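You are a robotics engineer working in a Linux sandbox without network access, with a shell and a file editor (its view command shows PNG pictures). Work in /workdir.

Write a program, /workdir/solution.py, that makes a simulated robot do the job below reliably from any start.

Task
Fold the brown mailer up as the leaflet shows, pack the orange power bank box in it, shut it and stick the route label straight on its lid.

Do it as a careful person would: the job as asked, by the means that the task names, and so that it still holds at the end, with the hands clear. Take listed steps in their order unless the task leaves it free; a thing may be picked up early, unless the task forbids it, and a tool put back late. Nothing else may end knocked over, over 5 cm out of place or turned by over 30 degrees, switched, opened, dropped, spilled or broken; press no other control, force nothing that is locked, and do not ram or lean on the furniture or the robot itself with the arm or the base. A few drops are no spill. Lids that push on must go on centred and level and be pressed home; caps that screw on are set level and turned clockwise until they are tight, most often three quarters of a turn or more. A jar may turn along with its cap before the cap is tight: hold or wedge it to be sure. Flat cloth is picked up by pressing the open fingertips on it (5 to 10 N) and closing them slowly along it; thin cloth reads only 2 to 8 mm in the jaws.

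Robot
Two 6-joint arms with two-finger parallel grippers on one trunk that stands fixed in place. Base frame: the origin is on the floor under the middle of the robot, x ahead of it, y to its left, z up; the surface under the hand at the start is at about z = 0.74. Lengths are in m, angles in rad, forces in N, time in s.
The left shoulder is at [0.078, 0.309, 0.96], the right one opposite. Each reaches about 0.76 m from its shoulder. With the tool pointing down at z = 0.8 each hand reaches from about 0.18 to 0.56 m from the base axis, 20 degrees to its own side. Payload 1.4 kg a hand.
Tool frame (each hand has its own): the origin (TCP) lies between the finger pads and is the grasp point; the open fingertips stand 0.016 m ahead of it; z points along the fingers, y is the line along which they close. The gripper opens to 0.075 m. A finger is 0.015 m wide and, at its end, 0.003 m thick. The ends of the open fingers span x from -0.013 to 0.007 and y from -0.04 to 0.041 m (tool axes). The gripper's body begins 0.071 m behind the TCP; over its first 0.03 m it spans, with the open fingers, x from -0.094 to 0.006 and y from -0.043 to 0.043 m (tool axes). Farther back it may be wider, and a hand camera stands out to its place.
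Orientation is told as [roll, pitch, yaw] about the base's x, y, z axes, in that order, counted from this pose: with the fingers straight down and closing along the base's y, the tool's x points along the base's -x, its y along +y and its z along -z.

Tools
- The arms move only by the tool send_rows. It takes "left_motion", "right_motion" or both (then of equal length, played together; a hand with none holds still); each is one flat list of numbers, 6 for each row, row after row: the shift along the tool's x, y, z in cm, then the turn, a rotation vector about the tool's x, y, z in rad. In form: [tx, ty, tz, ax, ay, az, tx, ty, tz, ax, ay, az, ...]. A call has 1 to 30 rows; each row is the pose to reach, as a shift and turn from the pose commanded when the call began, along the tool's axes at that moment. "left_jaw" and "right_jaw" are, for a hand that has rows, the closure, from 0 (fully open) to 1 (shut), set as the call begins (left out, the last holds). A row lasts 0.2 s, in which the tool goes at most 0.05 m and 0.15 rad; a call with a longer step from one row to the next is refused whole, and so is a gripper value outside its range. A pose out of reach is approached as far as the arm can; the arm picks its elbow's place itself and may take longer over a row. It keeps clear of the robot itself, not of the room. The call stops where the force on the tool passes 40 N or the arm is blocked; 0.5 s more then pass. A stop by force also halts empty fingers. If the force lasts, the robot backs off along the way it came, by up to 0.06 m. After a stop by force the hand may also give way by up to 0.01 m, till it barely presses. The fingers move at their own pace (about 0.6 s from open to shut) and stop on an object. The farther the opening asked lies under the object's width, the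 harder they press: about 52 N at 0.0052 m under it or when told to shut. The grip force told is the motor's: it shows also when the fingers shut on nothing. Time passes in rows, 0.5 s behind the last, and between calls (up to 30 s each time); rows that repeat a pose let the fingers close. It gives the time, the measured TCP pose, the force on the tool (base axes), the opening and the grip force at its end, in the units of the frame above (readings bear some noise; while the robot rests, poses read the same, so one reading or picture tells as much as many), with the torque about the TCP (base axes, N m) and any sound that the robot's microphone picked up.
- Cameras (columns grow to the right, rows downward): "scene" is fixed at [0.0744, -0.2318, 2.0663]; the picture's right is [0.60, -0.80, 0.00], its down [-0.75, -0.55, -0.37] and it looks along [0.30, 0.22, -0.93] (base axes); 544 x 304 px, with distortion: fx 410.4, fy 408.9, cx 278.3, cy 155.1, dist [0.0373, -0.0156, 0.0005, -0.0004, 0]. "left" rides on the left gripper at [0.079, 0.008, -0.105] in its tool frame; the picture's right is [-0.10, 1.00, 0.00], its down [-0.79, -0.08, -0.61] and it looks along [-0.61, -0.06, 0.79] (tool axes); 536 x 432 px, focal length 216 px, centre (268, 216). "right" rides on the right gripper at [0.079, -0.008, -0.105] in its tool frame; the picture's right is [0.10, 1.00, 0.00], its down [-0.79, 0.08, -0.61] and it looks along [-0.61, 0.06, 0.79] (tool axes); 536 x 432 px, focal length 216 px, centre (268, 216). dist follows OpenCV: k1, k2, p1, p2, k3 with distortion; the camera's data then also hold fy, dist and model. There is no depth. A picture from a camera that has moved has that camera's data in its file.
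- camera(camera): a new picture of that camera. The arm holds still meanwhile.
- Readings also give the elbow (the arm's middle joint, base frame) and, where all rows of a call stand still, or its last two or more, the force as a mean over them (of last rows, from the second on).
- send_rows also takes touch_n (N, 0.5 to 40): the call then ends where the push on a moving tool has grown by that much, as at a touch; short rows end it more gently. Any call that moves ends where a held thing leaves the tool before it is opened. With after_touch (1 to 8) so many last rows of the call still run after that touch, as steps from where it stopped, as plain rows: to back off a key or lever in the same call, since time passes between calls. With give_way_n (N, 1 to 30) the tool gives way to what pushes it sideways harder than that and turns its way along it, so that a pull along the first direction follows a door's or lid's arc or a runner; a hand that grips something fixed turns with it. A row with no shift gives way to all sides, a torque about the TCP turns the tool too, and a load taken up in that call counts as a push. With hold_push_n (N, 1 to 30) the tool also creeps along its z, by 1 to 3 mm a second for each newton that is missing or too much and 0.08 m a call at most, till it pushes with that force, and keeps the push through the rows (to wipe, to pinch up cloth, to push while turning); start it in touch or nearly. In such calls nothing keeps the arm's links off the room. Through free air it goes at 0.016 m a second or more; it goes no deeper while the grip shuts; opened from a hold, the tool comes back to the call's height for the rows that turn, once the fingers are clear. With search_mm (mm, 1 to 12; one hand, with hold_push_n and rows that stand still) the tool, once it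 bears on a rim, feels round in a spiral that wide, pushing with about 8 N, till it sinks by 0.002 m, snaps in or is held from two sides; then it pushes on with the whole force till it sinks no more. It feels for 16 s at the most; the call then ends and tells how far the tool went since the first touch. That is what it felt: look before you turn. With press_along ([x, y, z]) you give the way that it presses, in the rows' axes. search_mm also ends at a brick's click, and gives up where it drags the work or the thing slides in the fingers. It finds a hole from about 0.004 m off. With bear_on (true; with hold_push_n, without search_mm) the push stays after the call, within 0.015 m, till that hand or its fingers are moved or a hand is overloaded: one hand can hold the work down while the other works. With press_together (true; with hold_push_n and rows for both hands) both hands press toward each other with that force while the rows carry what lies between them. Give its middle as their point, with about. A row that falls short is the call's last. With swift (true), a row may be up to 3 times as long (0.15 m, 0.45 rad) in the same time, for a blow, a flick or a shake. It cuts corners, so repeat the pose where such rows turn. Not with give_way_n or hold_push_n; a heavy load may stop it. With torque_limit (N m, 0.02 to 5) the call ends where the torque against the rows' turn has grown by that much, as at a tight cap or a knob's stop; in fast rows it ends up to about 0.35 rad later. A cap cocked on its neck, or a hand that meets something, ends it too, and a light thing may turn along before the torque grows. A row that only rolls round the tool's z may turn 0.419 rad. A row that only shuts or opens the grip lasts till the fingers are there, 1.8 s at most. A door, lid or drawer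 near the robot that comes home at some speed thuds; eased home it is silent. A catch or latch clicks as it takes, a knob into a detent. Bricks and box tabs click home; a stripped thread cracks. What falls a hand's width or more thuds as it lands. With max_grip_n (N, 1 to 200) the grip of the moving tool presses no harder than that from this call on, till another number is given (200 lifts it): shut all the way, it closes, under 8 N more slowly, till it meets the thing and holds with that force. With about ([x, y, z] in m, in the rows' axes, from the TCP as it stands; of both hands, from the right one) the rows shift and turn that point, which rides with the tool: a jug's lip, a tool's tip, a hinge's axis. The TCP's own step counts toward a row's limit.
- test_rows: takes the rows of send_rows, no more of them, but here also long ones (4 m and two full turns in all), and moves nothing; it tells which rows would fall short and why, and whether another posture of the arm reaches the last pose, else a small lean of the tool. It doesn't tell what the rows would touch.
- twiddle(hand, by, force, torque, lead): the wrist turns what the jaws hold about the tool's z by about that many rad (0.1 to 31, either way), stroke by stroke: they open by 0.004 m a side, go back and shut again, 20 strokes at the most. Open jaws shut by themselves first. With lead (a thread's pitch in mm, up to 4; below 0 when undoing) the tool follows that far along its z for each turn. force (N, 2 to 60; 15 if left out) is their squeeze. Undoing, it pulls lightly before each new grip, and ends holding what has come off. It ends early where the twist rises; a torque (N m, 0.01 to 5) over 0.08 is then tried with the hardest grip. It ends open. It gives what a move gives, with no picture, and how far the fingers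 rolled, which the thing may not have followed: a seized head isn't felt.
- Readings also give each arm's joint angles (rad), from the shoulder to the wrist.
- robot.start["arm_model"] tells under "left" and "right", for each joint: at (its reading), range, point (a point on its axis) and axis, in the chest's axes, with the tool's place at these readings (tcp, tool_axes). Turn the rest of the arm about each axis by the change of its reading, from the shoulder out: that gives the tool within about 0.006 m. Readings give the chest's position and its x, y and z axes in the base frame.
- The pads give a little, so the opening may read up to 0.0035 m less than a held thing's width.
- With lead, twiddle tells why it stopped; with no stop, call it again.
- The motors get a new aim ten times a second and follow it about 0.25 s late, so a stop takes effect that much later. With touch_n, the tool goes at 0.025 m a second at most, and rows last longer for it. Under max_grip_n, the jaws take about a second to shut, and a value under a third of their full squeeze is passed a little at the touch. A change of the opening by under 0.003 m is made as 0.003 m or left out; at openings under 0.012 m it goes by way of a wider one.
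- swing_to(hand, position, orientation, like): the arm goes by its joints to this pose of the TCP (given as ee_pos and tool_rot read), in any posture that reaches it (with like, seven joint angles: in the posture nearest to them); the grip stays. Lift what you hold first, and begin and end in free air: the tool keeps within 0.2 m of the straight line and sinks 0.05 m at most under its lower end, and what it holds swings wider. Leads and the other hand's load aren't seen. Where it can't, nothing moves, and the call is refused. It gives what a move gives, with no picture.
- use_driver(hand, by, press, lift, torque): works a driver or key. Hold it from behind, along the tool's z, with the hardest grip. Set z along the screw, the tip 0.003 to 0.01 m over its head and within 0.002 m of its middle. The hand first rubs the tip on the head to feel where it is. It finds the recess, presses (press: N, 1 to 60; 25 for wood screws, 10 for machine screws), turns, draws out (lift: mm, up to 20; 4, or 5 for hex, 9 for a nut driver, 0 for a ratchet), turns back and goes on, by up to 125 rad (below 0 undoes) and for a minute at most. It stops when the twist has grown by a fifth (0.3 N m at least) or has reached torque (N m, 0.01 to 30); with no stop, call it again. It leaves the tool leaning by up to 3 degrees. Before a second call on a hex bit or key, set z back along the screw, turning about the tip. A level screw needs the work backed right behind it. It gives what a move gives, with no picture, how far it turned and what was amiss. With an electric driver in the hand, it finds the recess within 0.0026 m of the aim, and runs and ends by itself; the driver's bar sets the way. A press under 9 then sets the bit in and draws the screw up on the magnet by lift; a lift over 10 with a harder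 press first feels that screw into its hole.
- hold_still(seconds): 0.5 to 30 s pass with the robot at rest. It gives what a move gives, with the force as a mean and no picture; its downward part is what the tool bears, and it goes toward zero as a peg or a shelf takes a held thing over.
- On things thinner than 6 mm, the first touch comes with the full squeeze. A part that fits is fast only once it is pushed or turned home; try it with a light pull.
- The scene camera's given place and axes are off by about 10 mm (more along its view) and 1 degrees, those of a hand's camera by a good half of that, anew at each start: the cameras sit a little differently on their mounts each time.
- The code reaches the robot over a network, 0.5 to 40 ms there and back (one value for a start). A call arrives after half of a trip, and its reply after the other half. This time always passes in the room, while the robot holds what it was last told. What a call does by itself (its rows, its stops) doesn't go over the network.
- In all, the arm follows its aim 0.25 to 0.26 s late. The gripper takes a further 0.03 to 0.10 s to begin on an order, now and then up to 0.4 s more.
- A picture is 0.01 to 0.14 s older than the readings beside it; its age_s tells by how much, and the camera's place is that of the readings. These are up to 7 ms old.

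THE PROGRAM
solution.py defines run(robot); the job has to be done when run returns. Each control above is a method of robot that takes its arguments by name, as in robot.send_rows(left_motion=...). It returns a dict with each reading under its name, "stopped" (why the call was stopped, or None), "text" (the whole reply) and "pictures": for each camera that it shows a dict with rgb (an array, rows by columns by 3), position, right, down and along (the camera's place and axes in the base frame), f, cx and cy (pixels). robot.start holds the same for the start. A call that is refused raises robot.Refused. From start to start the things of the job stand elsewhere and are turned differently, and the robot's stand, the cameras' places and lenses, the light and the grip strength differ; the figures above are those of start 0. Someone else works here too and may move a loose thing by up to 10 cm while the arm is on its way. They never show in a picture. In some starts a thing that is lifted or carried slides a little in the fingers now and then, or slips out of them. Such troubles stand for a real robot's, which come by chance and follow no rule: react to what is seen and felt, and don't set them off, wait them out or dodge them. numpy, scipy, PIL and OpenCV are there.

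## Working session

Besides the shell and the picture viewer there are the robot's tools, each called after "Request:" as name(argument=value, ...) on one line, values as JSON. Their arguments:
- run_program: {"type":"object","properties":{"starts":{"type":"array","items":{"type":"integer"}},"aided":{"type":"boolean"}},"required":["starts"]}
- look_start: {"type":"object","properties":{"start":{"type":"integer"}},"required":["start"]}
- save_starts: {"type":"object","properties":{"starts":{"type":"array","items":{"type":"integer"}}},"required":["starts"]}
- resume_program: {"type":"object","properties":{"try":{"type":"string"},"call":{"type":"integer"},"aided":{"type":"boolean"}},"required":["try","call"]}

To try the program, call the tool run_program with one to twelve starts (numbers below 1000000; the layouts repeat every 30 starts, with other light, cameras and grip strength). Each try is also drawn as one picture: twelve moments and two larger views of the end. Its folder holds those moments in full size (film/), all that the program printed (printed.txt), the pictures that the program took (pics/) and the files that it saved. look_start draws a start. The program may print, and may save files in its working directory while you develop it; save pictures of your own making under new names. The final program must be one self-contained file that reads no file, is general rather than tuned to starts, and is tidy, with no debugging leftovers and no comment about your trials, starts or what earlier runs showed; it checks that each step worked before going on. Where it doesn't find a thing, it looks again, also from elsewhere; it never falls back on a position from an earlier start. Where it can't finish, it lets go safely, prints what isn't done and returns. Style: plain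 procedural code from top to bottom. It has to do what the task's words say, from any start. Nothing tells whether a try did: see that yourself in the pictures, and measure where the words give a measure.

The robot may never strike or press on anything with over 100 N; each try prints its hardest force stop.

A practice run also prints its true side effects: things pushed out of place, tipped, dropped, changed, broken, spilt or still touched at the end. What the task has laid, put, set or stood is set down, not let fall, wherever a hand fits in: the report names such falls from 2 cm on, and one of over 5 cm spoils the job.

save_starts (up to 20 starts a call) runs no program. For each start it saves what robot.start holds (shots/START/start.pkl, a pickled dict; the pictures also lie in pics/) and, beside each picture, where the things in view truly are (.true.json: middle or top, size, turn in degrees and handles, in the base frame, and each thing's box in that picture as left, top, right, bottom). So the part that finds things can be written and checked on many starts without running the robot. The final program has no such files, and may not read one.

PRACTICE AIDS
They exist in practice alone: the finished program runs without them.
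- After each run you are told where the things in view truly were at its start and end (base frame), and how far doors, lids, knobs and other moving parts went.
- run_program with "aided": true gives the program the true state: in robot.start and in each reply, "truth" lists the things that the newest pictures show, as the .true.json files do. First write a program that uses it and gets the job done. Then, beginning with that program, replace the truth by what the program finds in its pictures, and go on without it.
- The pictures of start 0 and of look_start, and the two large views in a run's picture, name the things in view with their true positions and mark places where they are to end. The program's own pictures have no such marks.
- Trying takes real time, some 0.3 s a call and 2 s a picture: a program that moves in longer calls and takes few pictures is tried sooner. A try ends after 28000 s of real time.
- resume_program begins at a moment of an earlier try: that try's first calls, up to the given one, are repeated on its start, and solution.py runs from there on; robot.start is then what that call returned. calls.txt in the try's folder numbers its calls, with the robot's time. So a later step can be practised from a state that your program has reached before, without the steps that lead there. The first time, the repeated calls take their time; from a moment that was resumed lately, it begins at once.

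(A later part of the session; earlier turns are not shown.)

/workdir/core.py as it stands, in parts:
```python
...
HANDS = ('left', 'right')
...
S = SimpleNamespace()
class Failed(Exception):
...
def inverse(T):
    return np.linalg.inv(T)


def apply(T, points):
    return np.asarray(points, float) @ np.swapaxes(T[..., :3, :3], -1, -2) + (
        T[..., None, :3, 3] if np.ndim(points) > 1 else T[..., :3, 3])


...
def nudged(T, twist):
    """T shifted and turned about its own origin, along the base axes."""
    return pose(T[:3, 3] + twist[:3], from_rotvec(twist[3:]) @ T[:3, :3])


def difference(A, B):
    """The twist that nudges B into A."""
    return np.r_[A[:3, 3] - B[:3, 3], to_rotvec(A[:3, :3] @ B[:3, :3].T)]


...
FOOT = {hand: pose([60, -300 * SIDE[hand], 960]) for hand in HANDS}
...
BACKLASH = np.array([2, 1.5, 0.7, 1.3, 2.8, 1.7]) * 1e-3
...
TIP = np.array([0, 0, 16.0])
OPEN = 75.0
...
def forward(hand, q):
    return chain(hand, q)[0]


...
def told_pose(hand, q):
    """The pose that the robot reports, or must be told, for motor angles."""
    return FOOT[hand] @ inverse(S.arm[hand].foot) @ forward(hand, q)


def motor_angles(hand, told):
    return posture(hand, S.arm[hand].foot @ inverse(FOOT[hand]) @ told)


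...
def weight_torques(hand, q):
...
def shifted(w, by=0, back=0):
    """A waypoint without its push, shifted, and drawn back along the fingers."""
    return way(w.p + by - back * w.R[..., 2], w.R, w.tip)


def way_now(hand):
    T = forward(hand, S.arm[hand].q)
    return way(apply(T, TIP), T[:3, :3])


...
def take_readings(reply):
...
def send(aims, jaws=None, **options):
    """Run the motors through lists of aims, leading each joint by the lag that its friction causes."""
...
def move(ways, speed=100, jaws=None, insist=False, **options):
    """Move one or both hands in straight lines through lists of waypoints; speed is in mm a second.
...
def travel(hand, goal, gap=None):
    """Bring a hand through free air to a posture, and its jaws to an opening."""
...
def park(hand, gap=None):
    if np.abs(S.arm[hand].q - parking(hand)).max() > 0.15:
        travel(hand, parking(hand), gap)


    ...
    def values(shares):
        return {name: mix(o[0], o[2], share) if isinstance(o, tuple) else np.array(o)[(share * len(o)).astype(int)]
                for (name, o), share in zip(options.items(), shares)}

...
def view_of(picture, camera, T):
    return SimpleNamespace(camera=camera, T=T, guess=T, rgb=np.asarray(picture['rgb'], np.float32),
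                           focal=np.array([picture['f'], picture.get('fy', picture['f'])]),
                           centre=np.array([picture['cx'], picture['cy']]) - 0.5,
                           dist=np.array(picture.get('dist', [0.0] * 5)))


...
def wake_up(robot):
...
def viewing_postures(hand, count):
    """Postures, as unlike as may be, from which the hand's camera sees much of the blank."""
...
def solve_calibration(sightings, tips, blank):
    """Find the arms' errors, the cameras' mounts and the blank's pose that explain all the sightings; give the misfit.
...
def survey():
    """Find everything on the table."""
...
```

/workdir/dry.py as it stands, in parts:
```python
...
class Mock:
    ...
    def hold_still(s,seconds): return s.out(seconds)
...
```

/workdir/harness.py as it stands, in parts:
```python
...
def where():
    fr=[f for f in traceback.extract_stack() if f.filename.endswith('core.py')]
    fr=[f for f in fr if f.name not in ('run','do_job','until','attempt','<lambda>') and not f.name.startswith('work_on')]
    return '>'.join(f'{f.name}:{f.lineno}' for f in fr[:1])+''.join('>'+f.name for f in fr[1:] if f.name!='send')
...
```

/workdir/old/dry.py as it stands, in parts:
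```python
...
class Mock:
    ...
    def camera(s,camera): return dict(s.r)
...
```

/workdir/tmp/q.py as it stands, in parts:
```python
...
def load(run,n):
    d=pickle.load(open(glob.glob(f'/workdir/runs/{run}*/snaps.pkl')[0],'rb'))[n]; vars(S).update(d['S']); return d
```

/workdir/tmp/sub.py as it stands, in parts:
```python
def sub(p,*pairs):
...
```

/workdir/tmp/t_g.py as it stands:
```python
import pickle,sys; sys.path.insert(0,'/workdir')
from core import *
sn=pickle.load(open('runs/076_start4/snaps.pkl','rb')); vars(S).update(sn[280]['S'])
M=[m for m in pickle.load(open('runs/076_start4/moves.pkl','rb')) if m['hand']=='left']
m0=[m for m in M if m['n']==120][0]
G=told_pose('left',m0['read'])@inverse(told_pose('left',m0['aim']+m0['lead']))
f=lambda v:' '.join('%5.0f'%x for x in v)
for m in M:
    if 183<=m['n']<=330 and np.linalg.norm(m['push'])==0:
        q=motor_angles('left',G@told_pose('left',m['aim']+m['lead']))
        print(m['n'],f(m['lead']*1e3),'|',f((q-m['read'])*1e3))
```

```bash
cd /workdir; cat >> tmp/t_g.py <<'E'
use=[m for m in M if m['n'] in (183,186,193,194,197,217,224,247,289,300,301,305,316,317,321,324,328)]
C=told_pose('left',m0['aim']+m0['lead'])
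def res(x):
    G=nudged(C,x)@inverse(C)
    return np.concatenate([(motor_angles('left',G@told_pose('left',m['aim']+m['lead']))-m['read']-np.sign(m['lead'])*S.arm['left'].friction)*1e3 for m in use])
r=least_squares(res,np.zeros(6),x_scale=[1,1,1,.003,.003,.003])
print('fit',r.x[:3].round(1),(r.x[3:]*1e3).round(0),np.sqrt(np.mean(r.fun**2)))
d=difference(told_pose('left',m0['read']),C); print('full reset',d[:3].round(1),(d[3:]*1e3).round(0),np.sqrt(np.mean(res(d)**2)))
print(r.fun.reshape(-1,6).round(0))
sn0=sn[181]['S']['arm']['left']; print(sn0.read, m0['read'], sn[121]['S']['arm']['left'].read)
E
python tmp/t_g.py | tail -21
```

```text
330    10    -5    19    20    20    -1 |    16    29     7   -18    26     4
fit [-0.9  1.  -9.9] [ 5. 11. 12.] 5.470600674702991
full reset [ -1.6  -1.2 -19.5] [ 1. 22.  8.] 12.294870868645638
[[  3.  -6.  -3.  -6.  -3.   0.]
 [ -5. -11.  -3.  -9.  -6.   1.]
 [ -4.   1.  -7.   4.  -6.   2.]
 [ -3.   6.  -6.  -1.   0.   1.]
 [  3.  -1.  -5.  -8.  -3.   8.]
 [  1.  -5.  -1.   6.  -0.  -2.]
 [ -2.   3.  -2.   2.   0.  -1.]
 [ -1.  -4.  -1.  16.   1. -10.]
 [ -1.   4.  -7.  -1.  -4.   9.]
 [  5.  -9.  -3.  10.   2.   2.]
 [ -1.  -0.   2. -16.   2.   3.]
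 [ -4.   1.   8. -11.  -5.   8.]
 [  3.  -8.   5.   1.   4.  -5.]
 [ -2.   0.  -7.  -2.   3.  -1.]
 [  2.  11.   2.  -9.   4.  10.]
 [  4.  10.   8.   5.  -2.  -0.]
 [  1.  -8.  -0.  -8.  -2.   9.]]
[-0.517  0.888  1.019  1.059  1.618  0.045] [-0.515  0.901  1.038  1.038  1.618  0.047] [-0.51560754  0.90158563  1.03663414  1.03847456  1.61879173  0.04777376]
```

```bash
cd /workdir
cat > solution.py <<'E'
import sys; sys.path.insert(0,'/workdir')
import pickle, time
import core
from core import *
def run(robot):
    wake_up(robot); out=[]
    survey()
    rng=np.random.default_rng(0)
    def rec(hand,kind):
        arm=S.arm[hand]; ser=[(0,arm.read.copy())]
        for i in range(4):
            r=robot.hold_still(seconds=0.5) if i else robot.test_rows(**{hand+'_motion':[0]*6})
            if hand+'_joint angles' in r: take_readings(r); ser.append((r['t'],arm.read.copy()))
            if i==2: break
        out.append(dict(hand=hand,kind=kind,aim=arm.aim.copy(),lead=arm.lead.copy(),ser=ser))
    for hand in HANDS:
        qs=viewing_postures(hand,16)
        for i in rng.permutation(16):
            try:
                travel(hand,qs[i],OPEN); rec(hand,'travel')
                for d,sp in ((rng.normal(0,12,3),60),(rng.normal(0,2.5,3),30)):
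                    move({hand:[shifted(way_now(hand),d)]},sp); rec(hand,'move%d'%sp)
            except Failed as e: print(e)
        park(hand)
    pickle.dump(out,open('fr.pkl','wb'))
E
python build.py
```

```text
(no output)
```

Request:
run_program(starts=[4,13,1])

```text
start 4: the program ran to its end; ended at 428 s after 398 calls; force stops 0; side effects: none; picture: runs/077_start4/film.png
truly, at the start (base frame, m): brown mailer middle [0.494, -0.008, 0.741], turned 40.0 degrees; orange power bank box middle [0.501, 0.357, 0.755], turned -143.0 degrees; brown mailer inside top [0.492, -0.005, 0.743], turned 40.0 degrees; route label middle [0.421, -0.354, 0.815], turned -77.0 degrees; brown mailer left inner wall middle [0.354, -0.125, 0.741], turned to -0.0 degrees (shut 90.0, open 0.0); brown mailer tuck flap middle [0.342, 0.173, 0.741], turned to -0.0 degrees (shut 90.0, open 0.0); brown mailer left lid wing middle [0.316, 0.052, 0.741], turned to 0.0 degrees (shut 90.0, open 0.0); brown mailer lid middle [0.391, 0.115, 0.741], turned to -0.0 degrees (shut 90.0, open 0.0); brown mailer left wall top middle [0.379, -0.105, 0.741], turned to -0.0 degrees (shut 90.0, open 0.0); brown mailer left outer wall middle [0.404, -0.084, 0.741], turned to -0.0 degrees (shut 90.0, open 0.0); brown mailer left back ear middle [0.361, -0.016, 0.741], turned to 0.0 degrees (shut 90.0, open 0.0); brown mailer back wall middle [0.442, 0.055, 0.741], turned to -0.0 degrees (shut 90.0, open 0.0); brown mailer left front ear middle [0.463, -0.138, 0.741], turned to -0.0 degrees (shut 90.0, open 0.0); brown mailer right lid wing middle [0.466, 0.179, 0.741], turned to 0.0 degrees (shut 90.0, open 0.0); brown mailer right back ear middle [0.525, 0.122,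 0.741], turned to 0.0 degrees (shut 90.0, open 0.0); label feeder middle [0.466, -0.344, 0.777], turned -77.0 degrees
truly, at the end (base frame, m): brown mailer middle [0.494, -0.008, 0.741], turned 40.0 degrees; orange power bank box middle [0.501, 0.357, 0.755], turned -143.0 degrees; brown mailer inside top [0.492, -0.005, 0.743], turned 40.0 degrees; route label middle [0.421, -0.354, 0.815], turned -77.0 degrees; label feeder middle [0.466, -0.344, 0.777], turned -77.0 degrees; brown mailer tuck flap middle [0.342, 0.173, 0.741], turned to -0.0 degrees (shut 90.0, open 0.0)
truly, parts that move: brown mailer left inner wall turns from 90 (shut) to 0 (open) degrees: -0 at the start, -0 to -0 on the way, -0 at the end; brown mailer tuck flap turns from 90 (shut) to 0 (open) degrees: -0 at the start, -0 to -0 on the way, -0 at the end; brown mailer left lid wing turns from 90 (shut) to 0 (open) degrees: 0 at the start, 0 to 0 on the way, 0 at the end; brown mailer lid turns from 90 (shut) to 0 (open) degrees: -0 at the start, -0 to -0 on the way, -0 at the end; brown mailer left wall top turns from 90 (shut) to 0 (open) degrees: -0 at the start, -0 to -0 on the way, -0 at the end; brown mailer left outer wall turns from 90 (shut) to 0 (open) degrees: -0 at the start, -0 to -0 on the way, -0 at the end; brown mailer left back ear turns from 90 (shut) to 0 (open) degrees: 0 at the start, 0 to 0 on the way, 0 at the end; brown mailer back wall turns from 90 (shut) to 0 (open) degrees: -0 at the start, -0 to -0 on the way, -0 at the end

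start 13: the program ran to its end; ended at 414 s after 385 calls; force stops 0; side effects: none; picture: runs/077_start13/film.png
truly, at the start (base frame, m): brown mailer middle [0.493, -0.025, 0.741], turned -123.0 degrees; orange power bank box middle [0.423, 0.179, 0.755], turned 1.0 degrees; brown mailer inside top [0.496, -0.027, 0.743], turned -123.0 degrees; route label middle [0.41, -0.364, 0.815], turned -126.0 degrees; brown mailer right inner wall middle [0.393, -0.178, 0.741], turned to -0.0 degrees (shut 90.0, open 0.0); brown mailer right wall top middle [0.411, -0.151, 0.741], turned to -0.0 degrees (shut 90.0, open 0.0); brown mailer right outer wall middle [0.429, -0.124, 0.741], turned to -0.0 degrees (shut 90.0, open 0.0); brown mailer right front ear middle [0.368, -0.071, 0.741], turned to -0.0 degrees (shut 90.0, open 0.0); brown mailer right back ear middle [0.501, -0.158, 0.741], turned to 0.0 degrees (shut 90.0, open 0.0); brown mailer front wall middle [0.425, 0.019, 0.741], turned to 0.0 degrees (shut 90.0, open 0.0); label feeder middle [0.447, -0.391, 0.777], turned -126.0 degrees; brown mailer left front ear middle [0.485, 0.109, 0.741], turned to -0.0 degrees (shut 90.0, open 0.0); brown mailer right lid wing middle [0.574, -0.195, 0.741], turned to 0.0 degrees (shut 90.0, open 0.0); brown mailer back wall middle [0.561, -0.069, 0.741], turned to -0.0 degrees (shut 90.0, open 0.0); brown mailer lid middle [0.628, -0.112, 0.741], turned to -0.0 degrees (shut 90.0, open 0.0); brown mailer left outer wall middle [0.557, 0.074, 0.741], turned to -0.0 degrees (shut 90.0, open 0.0)
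truly, at the end (base frame, m): brown mailer middle [0.493, -0.025, 0.741], turned -123.0 degrees; orange power bank box middle [0.423, 0.179, 0.755], turned 1.0 degrees; brown mailer inside top [0.496, -0.027, 0.743], turned -123.0 degrees; route label middle [0.41, -0.364, 0.815], turned -126.0 degrees; label feeder middle [0.447, -0.391, 0.777], turned -126.0 degrees; brown mailer right inner wall middle [0.393, -0.178, 0.741], turned to -0.0 degrees (shut 90.0, open 0.0)
truly, parts that move: brown mailer right inner wall turns from 90 (shut) to 0 (open) degrees: -0 at the start, -0 to -0 on the way, -0 at the end; brown mailer right wall top turns from 90 (shut) to 0 (open) degrees: -0 at the start, -0 to -0 on the way, -0 at the end; brown mailer right outer wall turns from 90 (shut) to 0 (open) degrees: -0 at the start, -0 to -0 on the way, -0 at the end; brown mailer right front ear turns from 90 (shut) to 0 (open) degrees: -0 at the start, -0 to -0 on the way, -0 at the end; brown mailer right back ear turns from 90 (shut) to 0 (open) degrees: 0 at the start, 0 to 0 on the way, 0 at the end; brown mailer front wall turns from 90 (shut) to 0 (open) degrees: 0 at the start, 0 to 0 on the way, 0 at the end; brown mailer left front ear turns from 90 (shut) to 0 (open) degrees: -0 at the start, -0 to -0 on the way, -0 at the end; brown mailer right lid wing turns from 90 (shut) to 0 (open) degrees: 0 at the start, 0 to 0 on the way, 0 at the end
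the left hand cannot reach [466.  -9. 823.]
the right hand cannot reach [569. -76. 833.]

start 1: the program ran to its end; ended at 418 s after 391 calls; force stops 0; side effects: none; picture: runs/077_start1/film.png
truly, at the start (base frame, m): brown mailer middle [0.452, 0.021, 0.741], turned 172.0 degrees; orange power bank box middle [0.334, 0.255, 0.755], turned 118.0 degrees; brown mailer inside top [0.452, 0.017, 0.743], turned 172.0 degrees; route label middle [0.536, -0.284, 0.815], turned -67.0 degrees; brown mailer tuck flap middle [0.421, -0.213, 0.741], turned to -0.0 degrees (shut 90.0, open 0.0); brown mailer right lid wing middle [0.333, -0.125, 0.741], turned to 0.0 degrees (shut 90.0, open 0.0); label feeder middle [0.579, -0.266, 0.777], turned -67.0 degrees; brown mailer lid middle [0.431, -0.138, 0.741], turned to -0.0 degrees (shut 90.0, open 0.0)
truly, at the end (base frame, m): brown mailer middle [0.452, 0.021, 0.741], turned 172.0 degrees; orange power bank box middle [0.334, 0.255, 0.755], turned 118.0 degrees; brown mailer inside top [0.452, 0.017, 0.743], turned 172.0 degrees; route label middle [0.536, -0.284, 0.815], turned -67.0 degrees; brown mailer tuck flap middle [0.421, -0.213, 0.741], turned to -0.0 degrees (shut 90.0, open 0.0)
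truly, parts that move: brown mailer tuck flap turns from 90 (shut) to 0 (open) degrees: -0 at the start, -0 to -0 on the way, -0 at the end; brown mailer right lid wing turns from 90 (shut) to 0 (open) degrees: 0 at the start, 0 to 0 on the way, 0 at the end; brown mailer lid turns from 90 (shut) to 0 (open) degrees: -0 at the start, -0 to -0 on the way, -0 at the end; brown mailer front wall turns from 90 (shut) to 0 (open) degrees: 0 at the start, 0 to 0 on the way, 0 at the end; brown mailer left front ear turns from 90 (shut) to 0 (open) degrees: -0 at the start, -0 to -0 on the way, -0 at the end; brown mailer right front ear turns from 90 (shut) to 0 (open) degrees: -0 at the start, -0 to -0 on the way, -0 at the end; brown mailer left outer wall turns from 90 (shut) to 0 (open) degrees: -0 at the start, -0 to -0 on the way, -0 at the end; brown mailer right outer wall turns from 90 (shut) to 0 (open) degrees: -0 at the start, -0 to -0 on the way, -0 at the end
the left hand cannot reach [517.  27. 910.]
```

```bash
cd /workdir; cat > tmp/t_fr.py <<'E'
import pickle,sys; sys.path.insert(0,'/workdir')
import numpy as np
D=pickle.load(open('runs/077_start4/fr.pkl','rb'))
f=lambda v:' '.join('%4.0f'%x for x in v)
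for d in D[:30]:
    c=d['aim']+d['lead']; s=d['ser']
    print(d['kind'][:6],len(s),f(np.sign(d['lead'])*(c-s[0][1])*1e3),'|',*[f(np.sign(d['lead'])*(c-r)*1e3)+' |' for t,r in s[-2:]],''.join('+' if x>0 else '-' for x in d['lead']),np.round(d['aim'][1:4],1))
E
python tmp/t_fr.py
```

```text
travel 3   -4   11   17   33   21   28 |   -5    8   12   24   18   18 |   -5    8   11   24   18   18 | +-+--- [-0.3  2.7  0. ]
move60 3    0    8   10   23   16   14 |   -1    6    9   11    8    7 |   -1    6   10   14    7    7 | +++-++ [-0.3  2.7 -0.1]
move30 3    6   21    8   39   13   12 |    6   21    8   30   14   13 |    6   21    8   30   14   12 | +-++++ [-0.3  2.7 -0. ]
travel 3    1   31   35   26   13   17 |    1   31   34   25   11   12 |    1   30   33   24   11   12 | ++-+++ [0.7 1.3 1.2]
move60 3    3   38   43   39   11   19 |    2   35   44   33   12   13 |    2   35   42   32   12   13 | -+-++- [0.7 1.2 1.3]
move30 3    7   20   -5   30   11   15 |    6   20   -7   28   11   13 |    5   19   -7   27   11   13 | +-++++ [0.7 1.2 1.3]
travel 3    6   23   13   24   13   18 |    5   23   13   19   12   13 |    5   23   13   19   12   13 | --+-+- [ 0.2  2.4 -0. ]
move60 3    8   17   31   16   17   17 |    8   16   28   13   18   13 |    8   16   27   13   17   12 | ++--++ [ 0.3  2.4 -0.1]
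move30 3    9   18   13   19   16   15 |    9   18   11   18   16   15 |    8   17   10   17   16   14 | +++-++ [ 0.3  2.4 -0.1]
travel 3    6   15    3   12   21   17 |    6   -8  -34  -14   14   12 |    6  -10  -30  -15   14   12 | -+-+-+ [1.1 0.5 1.4]
move60 3    7   40    8   17   21   13 |    4   36    6   16   18   13 |    4   36    6   16   18   13 | +--+++ [1.1 0.5 1.4]
move30 3    6   24   11   21   13   18 |    6   24   11   21   15   13 |    6   24   13   21   15   13 | --+-+- [1.1 0.5 1.4]
travel 3    7   37   19   26   15   22 |    7   37   17   23   14   17 |    7   36   16   23   14   17 | --+--- [0.6 1.4 0.7]
move60 3    5   36   16   28   15   12 |    5   37   15   16   13    8 |    5   37   13   15   13    8 | ---+-- [0.6 1.4 0.7]
move30 3    5   31   14   25   15   12 |    4   33   16   21   15   11 |    4   33   15   21   15   11 | --++-- [0.6 1.4 0.7]
travel 3    6   38   50   39   22   14 |    7   40   50   38   20   10 |    7   39   49   37   20   10 | -+-+-+ [1.  0.8 1.2]
move60 3    6   38   34   39   17   24 |    5   40   32   32   15   14 |    5   42   36   36   14   16 | -+-+-- [1.1 0.7 1.2]
move30 3    6   43   48   42   15   17 |    6   43   48   39   15   17 |    6   42   48   39   15   17 | -+-+-- [1.1 0.6 1.3]
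travel 3    4   32   21  -14   21   17 |    3   30   19  -15   18   15 |    4   32   21  -13   17   14 | --+-++ [0.6 1.3 1.3]
move60 3    6   22   33    7   15   16 |    7   21   27    7   14   15 |    6   22   28    6   15   14 | -+--+- [0.7 1.3 1.3]
move30 3    8   20   19   18   14   14 |    8   20   14   15   14   14 |    7   21   13   14   14   14 | -++-+- [0.7 1.3 1.2]
travel 3    7   14   10   26   20   13 |    7   15   12   26   16   12 |    6   15   12   26   16   11 | --+--- [0.2 2.3 0.4]
move60 3    8   16   22   34   18   11 |    7   14   20   20   18    9 |    7   12   23   23   18   11 | ---+-- [0.2 2.3 0.5]
move30 3    9   12    8   28   25   20 |    5   13    8   26   15   13 |    5   12    8   26   15   13 | +-+-++ [0.2 2.3 0.5]
travel 3    6   25   23   25   20   19 |    6   26   24   27   18   13 |    6   26   24   27   18   13 | ++-+++ [0.7 1.4 0.7]
move60 3    7   33   22   30   20   16 |    7   32   20   26   19   12 |    7   32   20   27   19   12 | --+--- [0.6 1.5 0.7]
move30 3   11   33   24   22   16   17 |   10   33   23   21   14   14 |    9   29   25   24   15   12 | +--+-+ [0.6 1.5 0.7]
travel 3    5   24   16   30   19   12 |    4   25   16   27   17    7 |    4   25   16   27   17    7 | --+--- [0.1 2.5 0.4]
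move60 3    2   14   25   24   15   11 |    2   15   25   17   16    9 |    2   15   24   18   16    9 | -+---- [0.3 2.4 0.4]
move30 3    6   21   17   19   16   11 |    5   20   17   11   15    5 |    5   20   16   10   15    4 | ---+-- [0.3 2.4 0.4]
```

```bash
cd /workdir; cat > tmp/t_fr.py <<'E'
import pickle,sys; sys.path.insert(0,'/workdir')
from core import *
sn=pickle.load(open('runs/076_start4/snaps.pkl','rb')); vars(S).update(sn[280]['S'])
for h in HANDS: S.arm[h].foot=FOOT[h]
f=lambda v:' '.join('%5.1f'%x for x in v)
for st in (4,13,1):
  D=pickle.load(open(f'runs/077_start{st}/fr.pkl','rb'))
  for h in HANDS:
    d=[x for x in D if x['hand']==h]
    aim=np.array([x['aim'] for x in d]); lead=np.array([x['lead'] for x in d]); r0=np.array([x['ser'][0][1] for x in d]); r1=np.array([x['ser'][-1][1] for x in d])
    s=np.sign(lead); lag=(aim+lead-r1)*1e3; tau=weight_torques(h,aim)/1e3
    print(st,h,len(d),'transient rms',f(np.sqrt(np.mean((r1-r0)**2,0))*1e3))
    R=[]
    for j in range(6):
        A=np.c_[s[:,j],s[:,j]*np.abs(tau[:,j]),tau[:,j],np.ones(len(d))]
        if j==0: A=A[:,[0,3]]
        r=least_squares(lambda c:A@c-lag[:,j],np.zeros(A.shape[1]),loss='soft_l1',f_scale=2); R.append(r.fun)
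        print('   j',j,'tau %.1f..%.1f'%(tau[:,j].min(),tau[:,j].max()),f(r.x),' res med %.1f rms %.1f'%(np.median(np.abs(r.fun)),r.fun.std()), 'plain %.1f'%np.median(np.abs(lag[:,j]-lead[:,j]*1e3)))
    R=np.array(R).T
    e0=np.linalg.norm(apply(forward(h,aim),TIP)-apply(forward(h,r1),TIP),axis=1); e1=np.linalg.norm(apply(forward(h,aim),TIP)-apply(forward(h,aim+R/1e3),TIP),axis=1)
    print('   tip err now',f(np.percentile(e0,[50,90,100])),'fitted',f(np.percentile(e1,[50,90,100])))
E
python tmp/t_fr.py
```

```text
4 left 48 transient rms   1.1   4.0   5.3   6.6   2.9   4.5
   j 0 tau 0.0..0.0   5.3  -0.2  res med 1.3 rms 2.6 plain 5.7
   j 1 tau 2.5..11.3   2.2   2.9   0.3  -3.0  res med 4.5 rms 10.2 plain 7.1
   j 2 tau 2.8..5.0  11.8   1.6   0.4  -9.1  res med 6.0 rms 12.8 plain 7.9
   j 3 tau -0.5..1.0  21.4   0.7  -8.5   4.6  res med 5.5 rms 10.2 plain 5.1
   j 4 tau -0.3..0.4  14.7   7.2   3.3  -0.6  res med 1.7 rms 2.4 plain 7.4
   j 5 tau -0.0..0.0  13.5 -66.0 -13.9  -0.2  res med 1.5 rms 2.6 plain 6.2
   tip err now   4.6   7.0  13.9 fitted   2.5   5.3  14.8
4 right 48 transient rms   0.7   1.4   2.8   5.9   3.2   4.0
   j 0 tau 0.0..0.0   4.8   0.8  res med 1.5 rms 2.9 plain 6.2
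   j 1 tau 4.5..11.2   8.8   2.0  -0.7  -0.4  res med 3.5 rms 4.4 plain 5.8
   j 2 tau 3.1..5.0  10.8   1.0  -4.7  19.7  res med 3.7 rms 6.8 plain 5.5
   j 3 tau -0.1..1.0  17.1   4.7   5.3  -3.0  res med 4.2 rms 6.0 plain 4.5
   j 4 tau -0.4..0.3  14.2   6.6  -3.8   0.6  res med 1.7 rms 2.5 plain 7.2
   j 5 tau -0.0..0.0  15.7 -32.9 -22.8   0.8  res med 2.6 rms 3.7 plain 4.2
   tip err now   3.7   7.4  15.0 fitted   1.8   3.3  10.5
13 left 46 transient rms   0.8   2.1   2.6   6.3   2.3   3.7
   j 0 tau 0.0..0.0   5.8  -0.1  res med 1.7 rms 3.1 plain 5.1
   j 1 tau 4.2..11.6  14.7   1.5  -0.8   0.5  res med 2.5 rms 3.4 plain 6.4
   j 2 tau 3.5..5.0  18.4  -1.2   2.5  -8.6  res med 3.6 rms 7.4 plain 4.9
   j 3 tau -0.3..0.9  14.1   7.7  -0.5  -4.1  res med 2.9 rms 5.5 plain 5.7
   j 4 tau -0.4..0.4  21.1   3.7  -1.1   0.7  res med 1.6 rms 2.6 plain 2.0
   j 5 tau -0.0..0.0  12.0  15.7 -16.2   0.3  res med 2.0 rms 2.9 plain 6.4
   tip err now   4.9   8.1  12.6 fitted   1.6   3.5   6.0
13 right 47 transient rms   1.0   3.0   3.3   7.5   3.1   4.6
   j 0 tau 0.0..0.0   6.2  -0.2  res med 1.7 rms 2.6 plain 4.9
   j 1 tau 3.8..11.9   7.5   2.4  -0.0  -3.0  res med 1.9 rms 4.5 plain 6.5
   j 2 tau 3.5..4.8   8.7   2.1   1.1  -9.0  res med 3.9 rms 8.9 plain 5.1
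   j 3 tau -0.0..0.9  17.2   3.4  -3.2   2.0  res med 2.0 rms 6.0 plain 4.2
   j 4 tau -0.4..0.4  13.2   3.5  -1.5   0.0  res med 1.5 rms 2.5 plain 8.6
   j 5 tau -0.0..0.0  12.1 -10.4  33.8  -0.9  res med 1.5 rms 2.6 plain 6.8
   tip err now   3.1   6.3   8.7 fitted   1.5   2.9   4.0
1 left 46 transient rms   1.0   2.1   3.3   6.2   2.6   4.1
   j 0 tau 0.0..0.0   6.5   0.1  res med 1.5 rms 2.3 plain 4.6
   j 1 tau 3.7..11.4  10.7   2.3   1.2 -12.3  res med 2.3 rms 6.8 plain 5.7
   j 2 tau 2.9..5.1  14.7   0.5  -1.2   2.4  res med 2.0 rms 16.5 plain 4.6
   j 3 tau -0.5..1.0  22.5   1.8  -2.8   2.3  res med 2.8 rms 13.3 plain 3.3
   j 4 tau -0.4..0.4  18.7   5.9  -0.4   0.2  res med 1.5 rms 2.1 plain 3.0
   j 5 tau -0.0..0.0  13.4  12.8   6.1  -0.1  res med 1.6 rms 3.0 plain 5.3
   tip err now   3.6   6.8  10.0 fitted   1.4   5.0  11.2
1 right 48 transient rms   1.0   1.7   3.2   5.8   3.0   4.6
   j 0 tau 0.0..0.0   7.8   0.5  res med 1.7 rms 2.6 plain 3.2
   j 1 tau 3.5..10.9  11.8   2.1   0.0  -3.1  res med 1.6 rms 3.7 plain 4.8
   j 2 tau 3.6..5.0   9.5   1.7  -2.6   7.7  res med 2.6 rms 5.7 plain 4.8
   j 3 tau -0.6..0.9  15.2   4.7   0.9  -1.1  res med 2.7 rms 5.4 plain 5.2
   j 4 tau -0.3..0.4  15.0  -3.0  -1.9   0.6  res med 1.6 rms 2.3 plain 8.3
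   j 5 tau -0.0..0.0  10.0  32.1 -13.8   1.4  res med 2.1 rms 2.9 plain 8.3
   tip err now   4.1   7.4  10.8 fitted   1.3   2.9   9.3
```

```bash
cd /workdir; cat > tmp/t_fr.py <<'E'
import pickle,sys; sys.path.insert(0,'/workdir')
from core import *
sn=pickle.load(open('runs/076_start4/snaps.pkl','rb')); vars(S).update(sn[280]['S'])
for h in HANDS: S.arm[h].foot=FOOT[h]
f=lambda v:' '.join('%5.1f'%x for x in v)
rows=[]
for st in (4,13,1):
  D=pickle.load(open(f'runs/077_start{st}/fr.pkl','rb'))
  for x in D:
    h=x['hand']; r=x['ser'][-1][1]
    rows.append((st,h,x['kind'],np.sign(x['lead']),(x['aim']+x['lead']-r)*1e3,weight_torques(h,x['aim'])/1e3,x['aim']))
s,lag,tau,q=(np.array([r[i] for r in rows]) for i in (3,4,5,6))
R=[]
for j in range(6):
    A=np.c_[s[:,j],s[:,j]*np.abs(tau[:,j]),tau[:,j]]
    if j in (0,5): A=A[:,:1]
    r=least_squares(lambda c:A@c-lag[:,j],np.zeros(A.shape[1]),loss='soft_l1',f_scale=2); R.append(-r.fun); print(j,f(r.x),'med',np.median(np.abs(r.fun)).round(1))
R=np.array(R).T
for r,e in zip(rows,R):
    if np.abs(e).max()>16:
        d=apply(forward(r[1],r[6]-e/1e3),TIP)-apply(forward(r[1],r[6]),TIP)
        print(r[0],r[1][0],r[2],''.join('+' if x>0 else '-' for x in r[3]),f(e),'| q',f(r[6]),'|',f(d))
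print(np.corrcoef(R.T).round(2))
E
python tmp/t_fr.py
```

```text
0   6.0 med 1.5
1  10.9   2.0  -0.5 med 3.3
2  13.7   0.7  -0.7 med 3.9
3  17.6   4.6  -1.3 med 4.0
4  15.9   3.1  -2.4 med 2.7
5  12.6 med 2.2
4 l move60 -+-++-   3.8  10.1 -22.8  14.3  -4.7  -0.8 | q   1.0   0.7   1.2   1.3   2.0   0.6 |   0.8   3.0  -1.3
4 l move30 +-++++  -0.7  14.0 -21.1   9.3  -5.6   0.1 | q   1.0   0.7   1.2   1.3   2.0   0.6 |  -0.7   2.4   0.8
4 l travel -+-+-+  -0.2 -37.2  49.5 -33.6   2.1  -0.9 | q   0.4   1.1   0.5   1.4   1.4   0.5 |  -2.1   0.4  -5.8
4 l travel -+-+-+  -1.3  12.1 -29.2  19.0  -2.2  -2.6 | q   0.3   1.0   0.8   1.2   0.8  -1.2 |  -1.6   0.2  -1.8
4 l move60 -+-+--   1.1  15.1 -15.6  17.8   3.5  -3.5 | q   0.3   1.1   0.7   1.2   0.8  -1.2 |   2.0  -0.6   3.9
4 l move30 -+-+--   0.0  14.9 -28.2  21.3   2.7  -4.9 | q   0.3   1.1   0.6   1.3   0.8  -1.2 |  -0.0  -0.5   0.5
4 l travel --+-++   2.1  -0.4   7.4  30.4   0.6   1.7 | q   0.1   0.6   1.3   1.3   1.5  -0.6 |   9.9  -0.6   0.4
4 l travel ++-++-  -4.7  14.8 -31.9  23.4  -1.0   0.1 | q   1.2   1.0   0.9   1.3   2.2  -0.7 |  -2.0  -0.2  -1.1
4 l move30 +-+-++   0.0   3.9 -19.5  17.3  -2.1   3.9 | q   1.2   0.9   1.2   1.1   2.2  -0.7 |  -0.0   1.2  -2.8
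4 l travel -+++-+   2.1 -30.1 -14.3   6.9   3.3  -4.1 | q   0.0   0.9   1.2   1.3   0.8   0.0 |  -5.4   0.2 -12.6
4 l move60 -+-++-   1.1   8.1 -24.2  17.0  -0.1  -0.4 | q  -0.0   1.1   1.0   1.4   0.8   0.0 |  -1.6   0.4  -2.2
4 l move30 +-+--+  -1.1  22.5 -11.4   1.7  -1.6  -1.3 | q   0.0   1.1   1.0   1.4   0.8   0.0 |  -0.1  -0.3   6.4
4 r move30 -++---   1.1 -13.7 -20.9  10.2   4.8  -4.3 | q   0.6   0.8   1.0   1.2   2.0   1.8 |  -3.0  -1.9 -12.8
13 l move30 -+-+--  -1.3  -4.4  20.3 -11.0  -4.9   2.5 | q   0.1   1.1   0.7   1.1   1.0  -0.7 |   1.6  -0.0   2.8
13 l travel ++-+++  -9.6 -15.3  34.1 -10.4   0.6   0.8 | q   1.1   1.2   0.5   1.3   2.2  -0.3 |  -2.5  -5.7   0.6
13 l move30 --+---   4.6  -5.2  20.8 -14.4  -4.7   2.5 | q   1.1   1.2   0.6   1.2   2.2  -0.3 |   2.7   1.4   3.3
13 l travel -+-+-+   3.3  -5.1  17.4 -14.9  -0.9   8.3 | q   0.2   1.1   0.9   0.8   0.8   1.8 |   1.3   1.6   1.5
13 l travel ++-+++  -3.3 -10.0  21.5  -8.3   3.9  -1.4 | q   0.4   1.2   0.7   1.3   1.0   0.5 |   0.3  -2.6   0.9
13 r travel ++-+++  -1.8   9.5 -24.6  17.4  -3.8  -1.6 | q   0.7   1.2   0.7   1.1   2.4  -1.1 |  -0.9  -0.1  -0.9
13 r move60 -+-+--   4.8  15.8 -31.0  12.9   4.9  -0.7 | q   0.7   1.4   0.4   1.3   2.4  -1.1 |  -0.1  -2.8  -0.5
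13 r travel -+-+--   2.4   7.6 -16.1   9.5   3.0   0.4 | q  -0.1   1.0   0.9   1.2   1.0   0.2 |  -0.9  -0.6  -0.1
13 r travel -+-+-+   1.3 -11.1  24.8 -15.3   3.6   0.3 | q   0.8   0.9   0.6   1.3   1.8   0.4 |   0.3   0.4   0.8
13 r move60 -+-+--  -0.8  17.5 -29.9  16.2   3.9   2.0 | q   0.8   1.0   0.5   1.4   1.8   0.3 |  -1.2   0.2   0.8
1 l move30 +--+++  -1.1  11.4  19.4  -8.7   0.2  -1.8 | q   0.9   0.9   1.0   1.2   1.4  -1.5 |   2.1  -3.4  10.8
1 l travel ++--++  -3.0  11.9 -17.2   0.9   3.6   4.3 | q   0.9   0.8   1.4   0.9   2.3  -1.1 |  -3.0   1.3   0.6
1 l move60 -+----   2.3  10.0 -21.9   9.7  -7.8  -0.9 | q   0.9   0.9   1.4   0.8   2.3  -1.2 |  -0.9   4.1   0.5
1 l move30 --+---   0.0   9.5 -17.9   9.1  -2.3   3.7 | q   0.9   0.8   1.4   0.8   2.3  -1.2 |  -1.2   2.0   0.3
1 l travel -+-+--   1.5  11.6 -17.2  12.9  -0.4  -0.9 | q   0.4   1.0   0.8   1.1   0.8  -1.0 |   0.5   0.7   1.4
1 l travel ++-+++  -5.1 -12.5  18.9  -5.2   3.4   1.6 | q   1.1   1.0   0.5   1.3   1.9   0.4 |  -1.8  -3.2  -1.4
1 l move60 -+-+--  -0.3  37.6 -77.5  48.5  -5.1  -0.7 | q   1.0   1.1   0.3   1.4   1.9   0.3 |   1.0  -0.3  -0.2
1 l move30 ++-+++   2.4  25.6 -65.5  79.0   4.3   5.4 | q   1.0   1.2   0.3   1.4   1.9   0.3 |   6.0  -8.4  -2.2
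1 r move30 +-+--+   2.5   3.0 -16.6  11.7   1.7   3.6 | q   0.8   0.9   1.1   1.3   2.3   0.4 |  -0.7  -2.0  -2.7
1 r move30 ++-+++   3.9  -3.4 -17.3  11.8  -0.1   1.5 | q   0.6   0.9   1.1   0.8   1.5   0.7 |  -1.1  -3.2  -6.2
[[ 1.    0.01 -0.08  0.05  0.27  0.37]
 [ 0.01  1.   -0.7   0.52 -0.06  0.05]
 [-0.08 -0.7   1.   -0.82  0.04 -0.01]
 [ 0.05  0.52 -0.82  1.    0.04  0.02]
 [ 0.27 -0.06  0.04  0.04  1.    0.25]
 [ 0.37  0.05 -0.01  0.02  0.25  1.  ]]
```

```bash
cd /workdir; cat >> tmp/t_fr.py <<'E'
print()
kind=np.array([r[2] for r in rows]); flip=np.r_[np.zeros((1,6),bool),s[1:]!=s[:-1]]; ok=q[:,2]>1.0
for k in ('travel','move60','move30'):
    for fl in (0,1):
        print(k,fl,*['%5.1f±%4.1f'%((s*R)[(kind==k)&ok&(flip[:,j]==fl),j].mean(),(s*R)[(kind==k)&ok&(flip[:,j]==fl),j].std()) for j in range(6)])
e=np.array([apply(forward(r[1],r[6]-x/1e3),TIP)-apply(forward(r[1],r[6]),TIP) for r,x in zip(rows,R)])
for k in ('travel','move60','move30'): print(k,f(np.percentile(np.linalg.norm(e[kind==k],axis=1),[50,75,90,97])), f(e[kind==k].std(0)))
m=(kind=='move30')
for a in (0,1):
  for b in (0,1):
    w=m&(flip[:,1]==a)&(flip[:,2]==b); print(a,b,w.sum(),f(np.sort(np.linalg.norm(e[w],axis=1))[::-1][:14]))
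E
python tmp/t_fr.py | tail -14
```

```text
travel 0  -0.5± 4.0   0.7± 4.3   1.2± 5.3   1.2± 6.3   1.1± 4.1   1.1± 3.7
travel 1  -0.2± 2.2   0.4± 6.9   0.6± 5.2  -1.0± 6.7   0.0± 3.4   0.8± 3.4
move60 0   0.1± 2.7  -0.5± 5.5   0.3± 7.2  -1.4± 5.6  -0.8± 3.5  -0.8± 3.4
move60 1  -0.4± 2.4  -1.0± 3.1  -0.4± 6.2  -0.5± 5.5   1.4± 4.3  -0.9± 3.2
move30 0   0.6± 2.0  -0.7± 4.1  -0.7± 5.4   0.1± 5.8  -0.3± 3.4  -1.0± 3.2
move30 1   1.7± 2.8  -0.7± 5.7  -0.2± 8.1   1.9± 6.2   0.4± 3.4   0.4± 3.2
travel   1.8   2.6   4.1   6.6   1.7   1.4   2.0
move60   1.8   2.6   3.3   4.2   1.1   1.3   1.4
move30   2.0   2.7   3.4   7.9   1.3   1.5   2.5
0 0 28  10.6   3.3   3.0   2.9   2.7   2.7   2.5   2.4   2.2   2.1   2.1   2.1   2.0   1.9
0 1 25   6.8   3.4   3.4   3.2   3.0   2.9   2.5   2.5   2.4   2.4   2.3   2.1   2.1   2.1
1 0 17  13.2  11.5   4.5   3.7   3.3   3.3   2.9   2.0   1.9   1.7   1.6   1.5   1.4   1.3
1 1 23   7.1   6.5   5.0   3.3   3.1   3.0   2.6   2.6   2.4   2.2   2.0   2.0   1.9   1.9
```

```bash
cd /workdir; PYTHONPATH=tmp python - <<'E'
from sub import sub
sub('b_',("FRICTION = np.array([9, 24, 18, 21, 20, 17]) * 1e-3        # how far a moving joint trails its aim\n",
"FRICTION = np.array([6, 11, 12, 18, 16, 13]) * 1e-3        # how far a moving joint trails its aim\n"
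"LOAD_FRICTION = np.array([0, 2, 1.2, 4.5, 3, 0]) * 1e-6    # and how much more under load, rad / (N mm)\n"
"DROOP = np.array([0, 0.5, 0.7, 0, 0, 0]) * 1e-6            # how far it rests below its aim, rad / (N mm)\n"),
("def tool_pose(hand):\n", '''def trailing(hand, q, heading):
    """How far joints that turn one way or the other stay behind what they are told."""
    load = weight_torques(hand, q)
    return np.sign(heading) * (S.arm[hand].friction + LOAD_FRICTION * np.abs(load)) - DROOP * load


def tool_pose(hand):
'''),
("(lag - np.clip(lag, -arm.friction, arm.friction))","(lag - np.clip(lag, *trailing(hand, arm.read, [[-1], [1]])))"))
sub('c_',("arm.lead = np.where(np.abs(change) > 3e-4, np.sign(change) * (arm.friction + BACKLASH), arm.lead)\n            arm.aim = aims[hand][k]\n",
"arm.aim = aims[hand][k]\n            arm.lead = np.where(np.abs(change) > 3e-4, trailing(hand, arm.aim, change) + np.sign(change) * BACKLASH, arm.lead)\n"),
("""            halted = [hand for hand in HANDS if hand in aims or f'({hand} hand)' in (reply['stopped'] or '')]
            for hand in halted:
""","""            halted = HANDS if reply['stopped'] else aims
            for hand in halted:
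"""),
("""                return send({hand: aims[hand][sources[first + int(cut[1]) - 1]:] for hand in aims}, jaws, **options)
""","""                rest = {hand: aims[hand][sources[first + int(cut[1]) - 1]:] for hand in aims}
                return send({hand: [S.arm[hand].aim] * len(*rest.values()) for hand in HANDS if hand not in rest} | rest, jaws, **options)
"""),
("""        overshot = (lacking * arm.lead < 0) & (np.abs(lacking) > 0.003)
        arm.lead = np.where(lacking * arm.lead > 0, arm.lead + lacking, np.where(overshot, -(arm.lead + lacking), arm.lead))
""","""        lag, overshot = arm.lead + lacking, (lacking * arm.lead < 0) & (np.abs(lacking) > 0.003)
        arm.lead = np.where(lacking * arm.lead > 0, lag, np.where(overshot, 2 * trailing(hand, arm.aim, 0) - lag, arm.lead))
"""))
sub('d_',("""    picture = S.robot.camera(camera=camera)['pictures'][camera]
    return view_of(picture,""","""    reply = S.robot.camera(camera=camera)
    take_readings(reply)
    return view_of(reply['pictures'][camera],"""))
E
cat tmp/sub.py
cat > tmp/t_cal.py <<'E'
import pickle,sys; sys.path.insert(0,'/workdir')
import core
from core import *
np.set_printoptions(precision=1,suppress=True,linewidth=200)
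for st in sys.argv[1:]:
    s,t,b,arm=pickle.load(open(f'runs/{st}/badcal.pkl','rb')); S.arm=arm
    ls=core.least_squares
    def spy(*a,**k):
        global R; R=ls(*a,**k); return R
    core.least_squares=spy
    print(st,solve_calibration(s,t,b),R.nfev,R.status); core.least_squares=ls
    r=R.fun; print(r[:3]); print(r[3:51].reshape(2,-1)); i=51
    for h in HANDS:
        print(h,'trusted',r[i:i+9]); i+=9
        for x in s:
            if x.view.camera==h: print('  ',r[i:i+6],'lag',(x.lag*1e3).round(0),x.read); i+=6
        if t.get(h) is not None: print('   tips',r[i:i+4],t[h].ravel()); i+=4
E
python build.py; python tmp/t_cal.py 076_start4 076_start13
```

```text
def sub(p,*pairs):
    p='/workdir/src/'+[f for f in __import__('os').listdir('/workdir/src') if f.startswith(p)][0] if '/' not in p else p
    s=open(p).read()
    for a,b in pairs:
        assert a in s,(p,a)
        assert s.count(a)==1,(p,a,s.count(a))
        s=s.replace(a,b)
    open(p,'w').write(s)
076_start4 3.254182134116207 11 2
[-0.2 -0.1 -0.6]
[[-0.9 -0.6  0.6 -1.4 -0.8  1.7  0.  -2.2 -0.3 -0.   0.5  0.   1.3  0.3 -1.4 -0.1 -0.  -0.4 -0.9  0.5  0.   0.3  0.4  0. ]
 [-0.6  0.5  0.5 -0.5 -0.7 -0.1 -0.  -1.4 -0.3 -0.2  0.3  0.   0.3 -0.2  0.6 -0.4  0.1  0.4 -0.2 -0.1  0.2 -0.5 -0.  -0. ]]
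left trusted [ 0.2 -0.3 -0.1  0.2  0.1  0.1 -0.2 -0.2 -0.2]
   [ 0.   0.3 -0.2 -0.7  0.2 -0.4] lag [ -0.  32. -39. -18. -17. -19.] [ 0.3  0.6  1.4  0.7  1.4 -1.9]
   [-0.  -0.   0.1  0.  -0.5 -0.3] lag [  7. -14.   6. -25.  21.  16.] [ 0.8  0.2  2.4  0.1  2.1 -1.6]
   [ 1.4 -0.5  0.6 -0.1 -0.3 -0.2] lag [ -9. -19. -23.  26. -24.  11.] [-0.   0.2  2.3  0.5  0.8 -0.9]
   [ 1.   0.1  0.9  1.3 -1.   0.6] lag [ -7.  23. -22.  27.  19.   6.] [ 1.2  1.   0.9  1.4  2.2 -0.8]
   [ 1.3 -1.5  0.4 -0.7 -0.9 -1.6] lag [  3. -29.  28. -23. -19.  16.] [ 0.1  0.6  1.3  1.4  1.5 -0.7]
   [-1.4 -0.2 -0.7 -0.6  0.5  0.1] lag [  5. -28.  27. -36.  17.  11.] [ 0.6  0.1  2.3  0.2  1.6 -0.3]
   [ -4.8   0.5 -16.4  16.2  37.8   0.2] lag [ -6.  -5.  10.   3. -16.  16.] [0.4 1.2 0.5 1.5 1.4 0.4]
   [ 0.2 -0.6  1.4 -0.2 -1.4  0.6] lag [ -9. -31.  12.  -9. -19.  13.] [-0.1  0.2  2.5  0.5  0.8  0.9]
   [-1.  -0.9 -0.4  0.   0.8  0.7] lag [ 14. -25. -28. -11.  27.  26.] [0.6 0.1 2.2 0.4 1.6 1.5]
   [ 0.8  1.4  0.8 -1.7 -0.9 -0.7] lag [  4.  21. -13.  23.  18.  16.] [1.  1.  0.9 1.1 2.2 1.8]
   tips [ 0.6 -0.8 -0.4 -0.8] [210.5 202.  320.4 193.4]
right trusted [-0.   0.2  0.1 -0.1 -0.  -0.4  0.1  0.2 -0.2]
   [-0.5 -0.4  1.2  0.8  0.2  0.2] lag [ -2.  24.   9. -24.  17. -27.] [ 1.   0.6  1.8  0.6  2.1 -1.9]
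   [ 0.2  1.   0.6 -0.2 -0.2 -0.4] lag [ -1. -25.  19.  14. -18.  21.] [ 0.1  0.2  2.3  0.6  1.  -1.4]
   [ 0.7  0.3 -0.3 -0.4 -0.   0.9] lag [  1.  33. -29.  26.  18.  14.] [ 0.7  0.9  0.8  1.3  1.2 -1.3]
   [-0.9  1.  -3.1 -0.8  0.3  0.2] lag [ -3.  -7.  51. -16. -24.  20.] [ 0.3  1.2  0.4  1.3  0.8 -0.1]
   [ 0.9 -2.3  0.1 -0.2 -0.  -0.6] lag [ -3. -36.  12.  17.  22.  16.] [1.1 1.  0.8 1.4 2.  0.1]
   [ 0.2  0.5 -0.   0.2 -1.1  0.3] lag [ -7. -24.   5.  -8. -18.  12.] [0.1 0.2 2.3 0.7 0.8 0.2]
   [-0.7 -0.3 -1.5 -0.3  0.4 -0.1] lag [ -1.  27. -17. -24.  18.  13.] [0.9 0.4 1.9 0.1 1.9 0.3]
   [-0.4  0.2  0.8  1.1  0.6 -0.3] lag [ -5.  25. -15.  16. -22.  19.] [0.6 0.9 1.1 1.  1.2 1.3]
   [ 0.3 -1.1  0.5 -0.2 -0.2 -0.9] lag [ -7. -13.   4. -19. -21.  16.] [-0.1  0.1  2.3  0.5  1.   1.7]
   [ 1.2 -1.   0.1 -0.4 -0.2  0.1] lag [ -1.  35. -29.  20.  18.  15.] [1.1 1.  0.9 1.3 2.2 1.8]
   tips [ 1.3 -0.6 -1.2 -0.7] [206.3 193.2 330.  202. ]
076_start13 2.471745443738291 13 2
[ 0.5  0.6 -0.1]
[[-0.3 -0.6 -0.3  0.8 -0.4 -1.4  0.  -1.  -0.1 -0.1  0.2  0.   0.3  0.4 -0.2 -0.  -0.2 -0.2  0.5 -0.1 -0.6 -0.1  1.   0. ]
 [-0.5 -0.6 -1.5  1.1 -0.1 -0.3  0.   0.6 -0.3  0.1  0.2 -0.   0.6 -0.1  0.1 -0.1  0.2 -0.2  0.5  0.1 -0.8  0.   0.7 -0. ]]
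left trusted [ 0.2  0.1 -0.4 -0.1  0.2 -0.5 -0.4  0.2 -0.4]
   [ 0.2  0.9 -0.1  0.3 -0.2 -0. ] lag [  0.  25. -14. -22.  20. -13.] [ 0.9  1.1  0.7  1.1  1.9 -1.8]
   [ 0.6 -2.1  0.9 -0.3 -0.1 -1.1] lag [ -1. -37.  15.  12. -27.  16.] [ 0.1  0.7  1.4  1.2  0.8 -1.7]
   [ 0.1  0.1 -0.1  0.4 -0.3 -1.5] lag [  9. -28.  14. -20.  22. -11.] [ 0.8  0.1  2.6 -0.2  1.6 -1.7]
   [-0.5 -0.7 -0.2 -0.5  0.3  0.1] lag [-1. 22. -5. 16. 22. 13.] [ 1.1  1.2  0.6  1.3  2.2 -0.2]
   [ 0.4  0.7  0.4  0.  -0.8  1. ] lag [ -9. -21.   9. -19. -21.  13.] [ 0.8  0.   2.1  0.5  1.9 -0. ]
   [ 0.6  0.4  0.1 -0.5  1.1 -0.2] lag [ -7.  22. -13.  18. -26.  16.] [0.4 0.9 1.1 1.2 1.3 0.8]
   [-0.2  0.  -1.1 -0.3  0.2  1. ] lag [  2.  32. -26. -12.  27.  13.] [0.9 1.  0.8 1.1 2.3 1.4]
   [-0.3 -0.  -0.4  0.  -0.4  1.5] lag [ -8. -36.  19. -27. -24.  13.] [0.8 0.4 2.  0.1 1.8 1.6]
   [ 0.5 -0.1  1.   0.2  0.   0. ] lag [ -8. -22.  10.  23. -29.  14.] [ 0.3 -0.   2.4  0.3  1.   2. ]
   tips [ 1.1  0.6 -0.5 -0.3] [203.5 198.4 321.8 189.4]
right trusted [ 0.6 -0.1 -0.1 -0.  -0.3 -0.2 -0.6 -0.2  0.1]
   [-0.7 -0.3 -1.  -2.1  1.2 -0.7] lag [  5.  28. -30. -19.  -8. -14.] [ 0.6  0.6  1.5  0.4  1.6 -1.8]
   [-0.  -0.2  1.3 -0.8  0.6 -0.8] lag [  2.  29. -27.  21.  24.  18.] [ 1.   0.9  1.2  0.9  2.3 -1.4]
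   [ 10.8   1.7  17.2  12.6 -22.6  -2.6] lag [ -0.   8.  11.   3. -21.  17.] [ 0.2  1.1  0.4  1.2  1.  -1.2]
   [-0.9 -1.3  0.3  0.5  0.3  0.2] lag [ 11. -20.  27. -34.  23.  17.] [ 0.4 -0.4  2.5  0.3  1.9 -0.3]
   [ 0.8 -1.6 -0.3  0.   0.6 -0.2] lag [ -7.  20. -21.  22. -20.  14.] [-0.2  0.5  2.   0.9  0.8 -0.2]
   [-1.4 -0.1 -0.3 -0.5  0.  -0.8] lag [  5.  31. -23.  -3.  22. -11.] [0.7 1.1 0.8 1.2 2.3 0.1]
   [-0.3 -0.6 -1.5  0.6 -0.4 -0.6] lag [ -4.  23.  -3.   9. -21.  12.] [0.4 1.1 0.6 1.2 1.3 0.4]
   [ 1.3  1.2  0.3  0.1 -0.2  1.2] lag [  7. -28.  17. -29.  17.  10.] [ 0.9  0.3  2.2 -0.1  1.9  1.3]
   [-0.2 -0.1 -0.1 -0.5  0.5 -0.3] lag [  8.  34. -27.  20.  21.  12.] [0.9 1.  0.9 0.9 2.2 1.7]
   [ 0.2  0.8 -0.8  0.8  0.8  1.5] lag [ -3. -36.  16.  20. -19.  11.] [0.2 0.8 1.2 1.  1.2 1.9]
   tips [ 0.2 -0.1 -0.8  0.3] [208.  192.1 327.  201.9]
```

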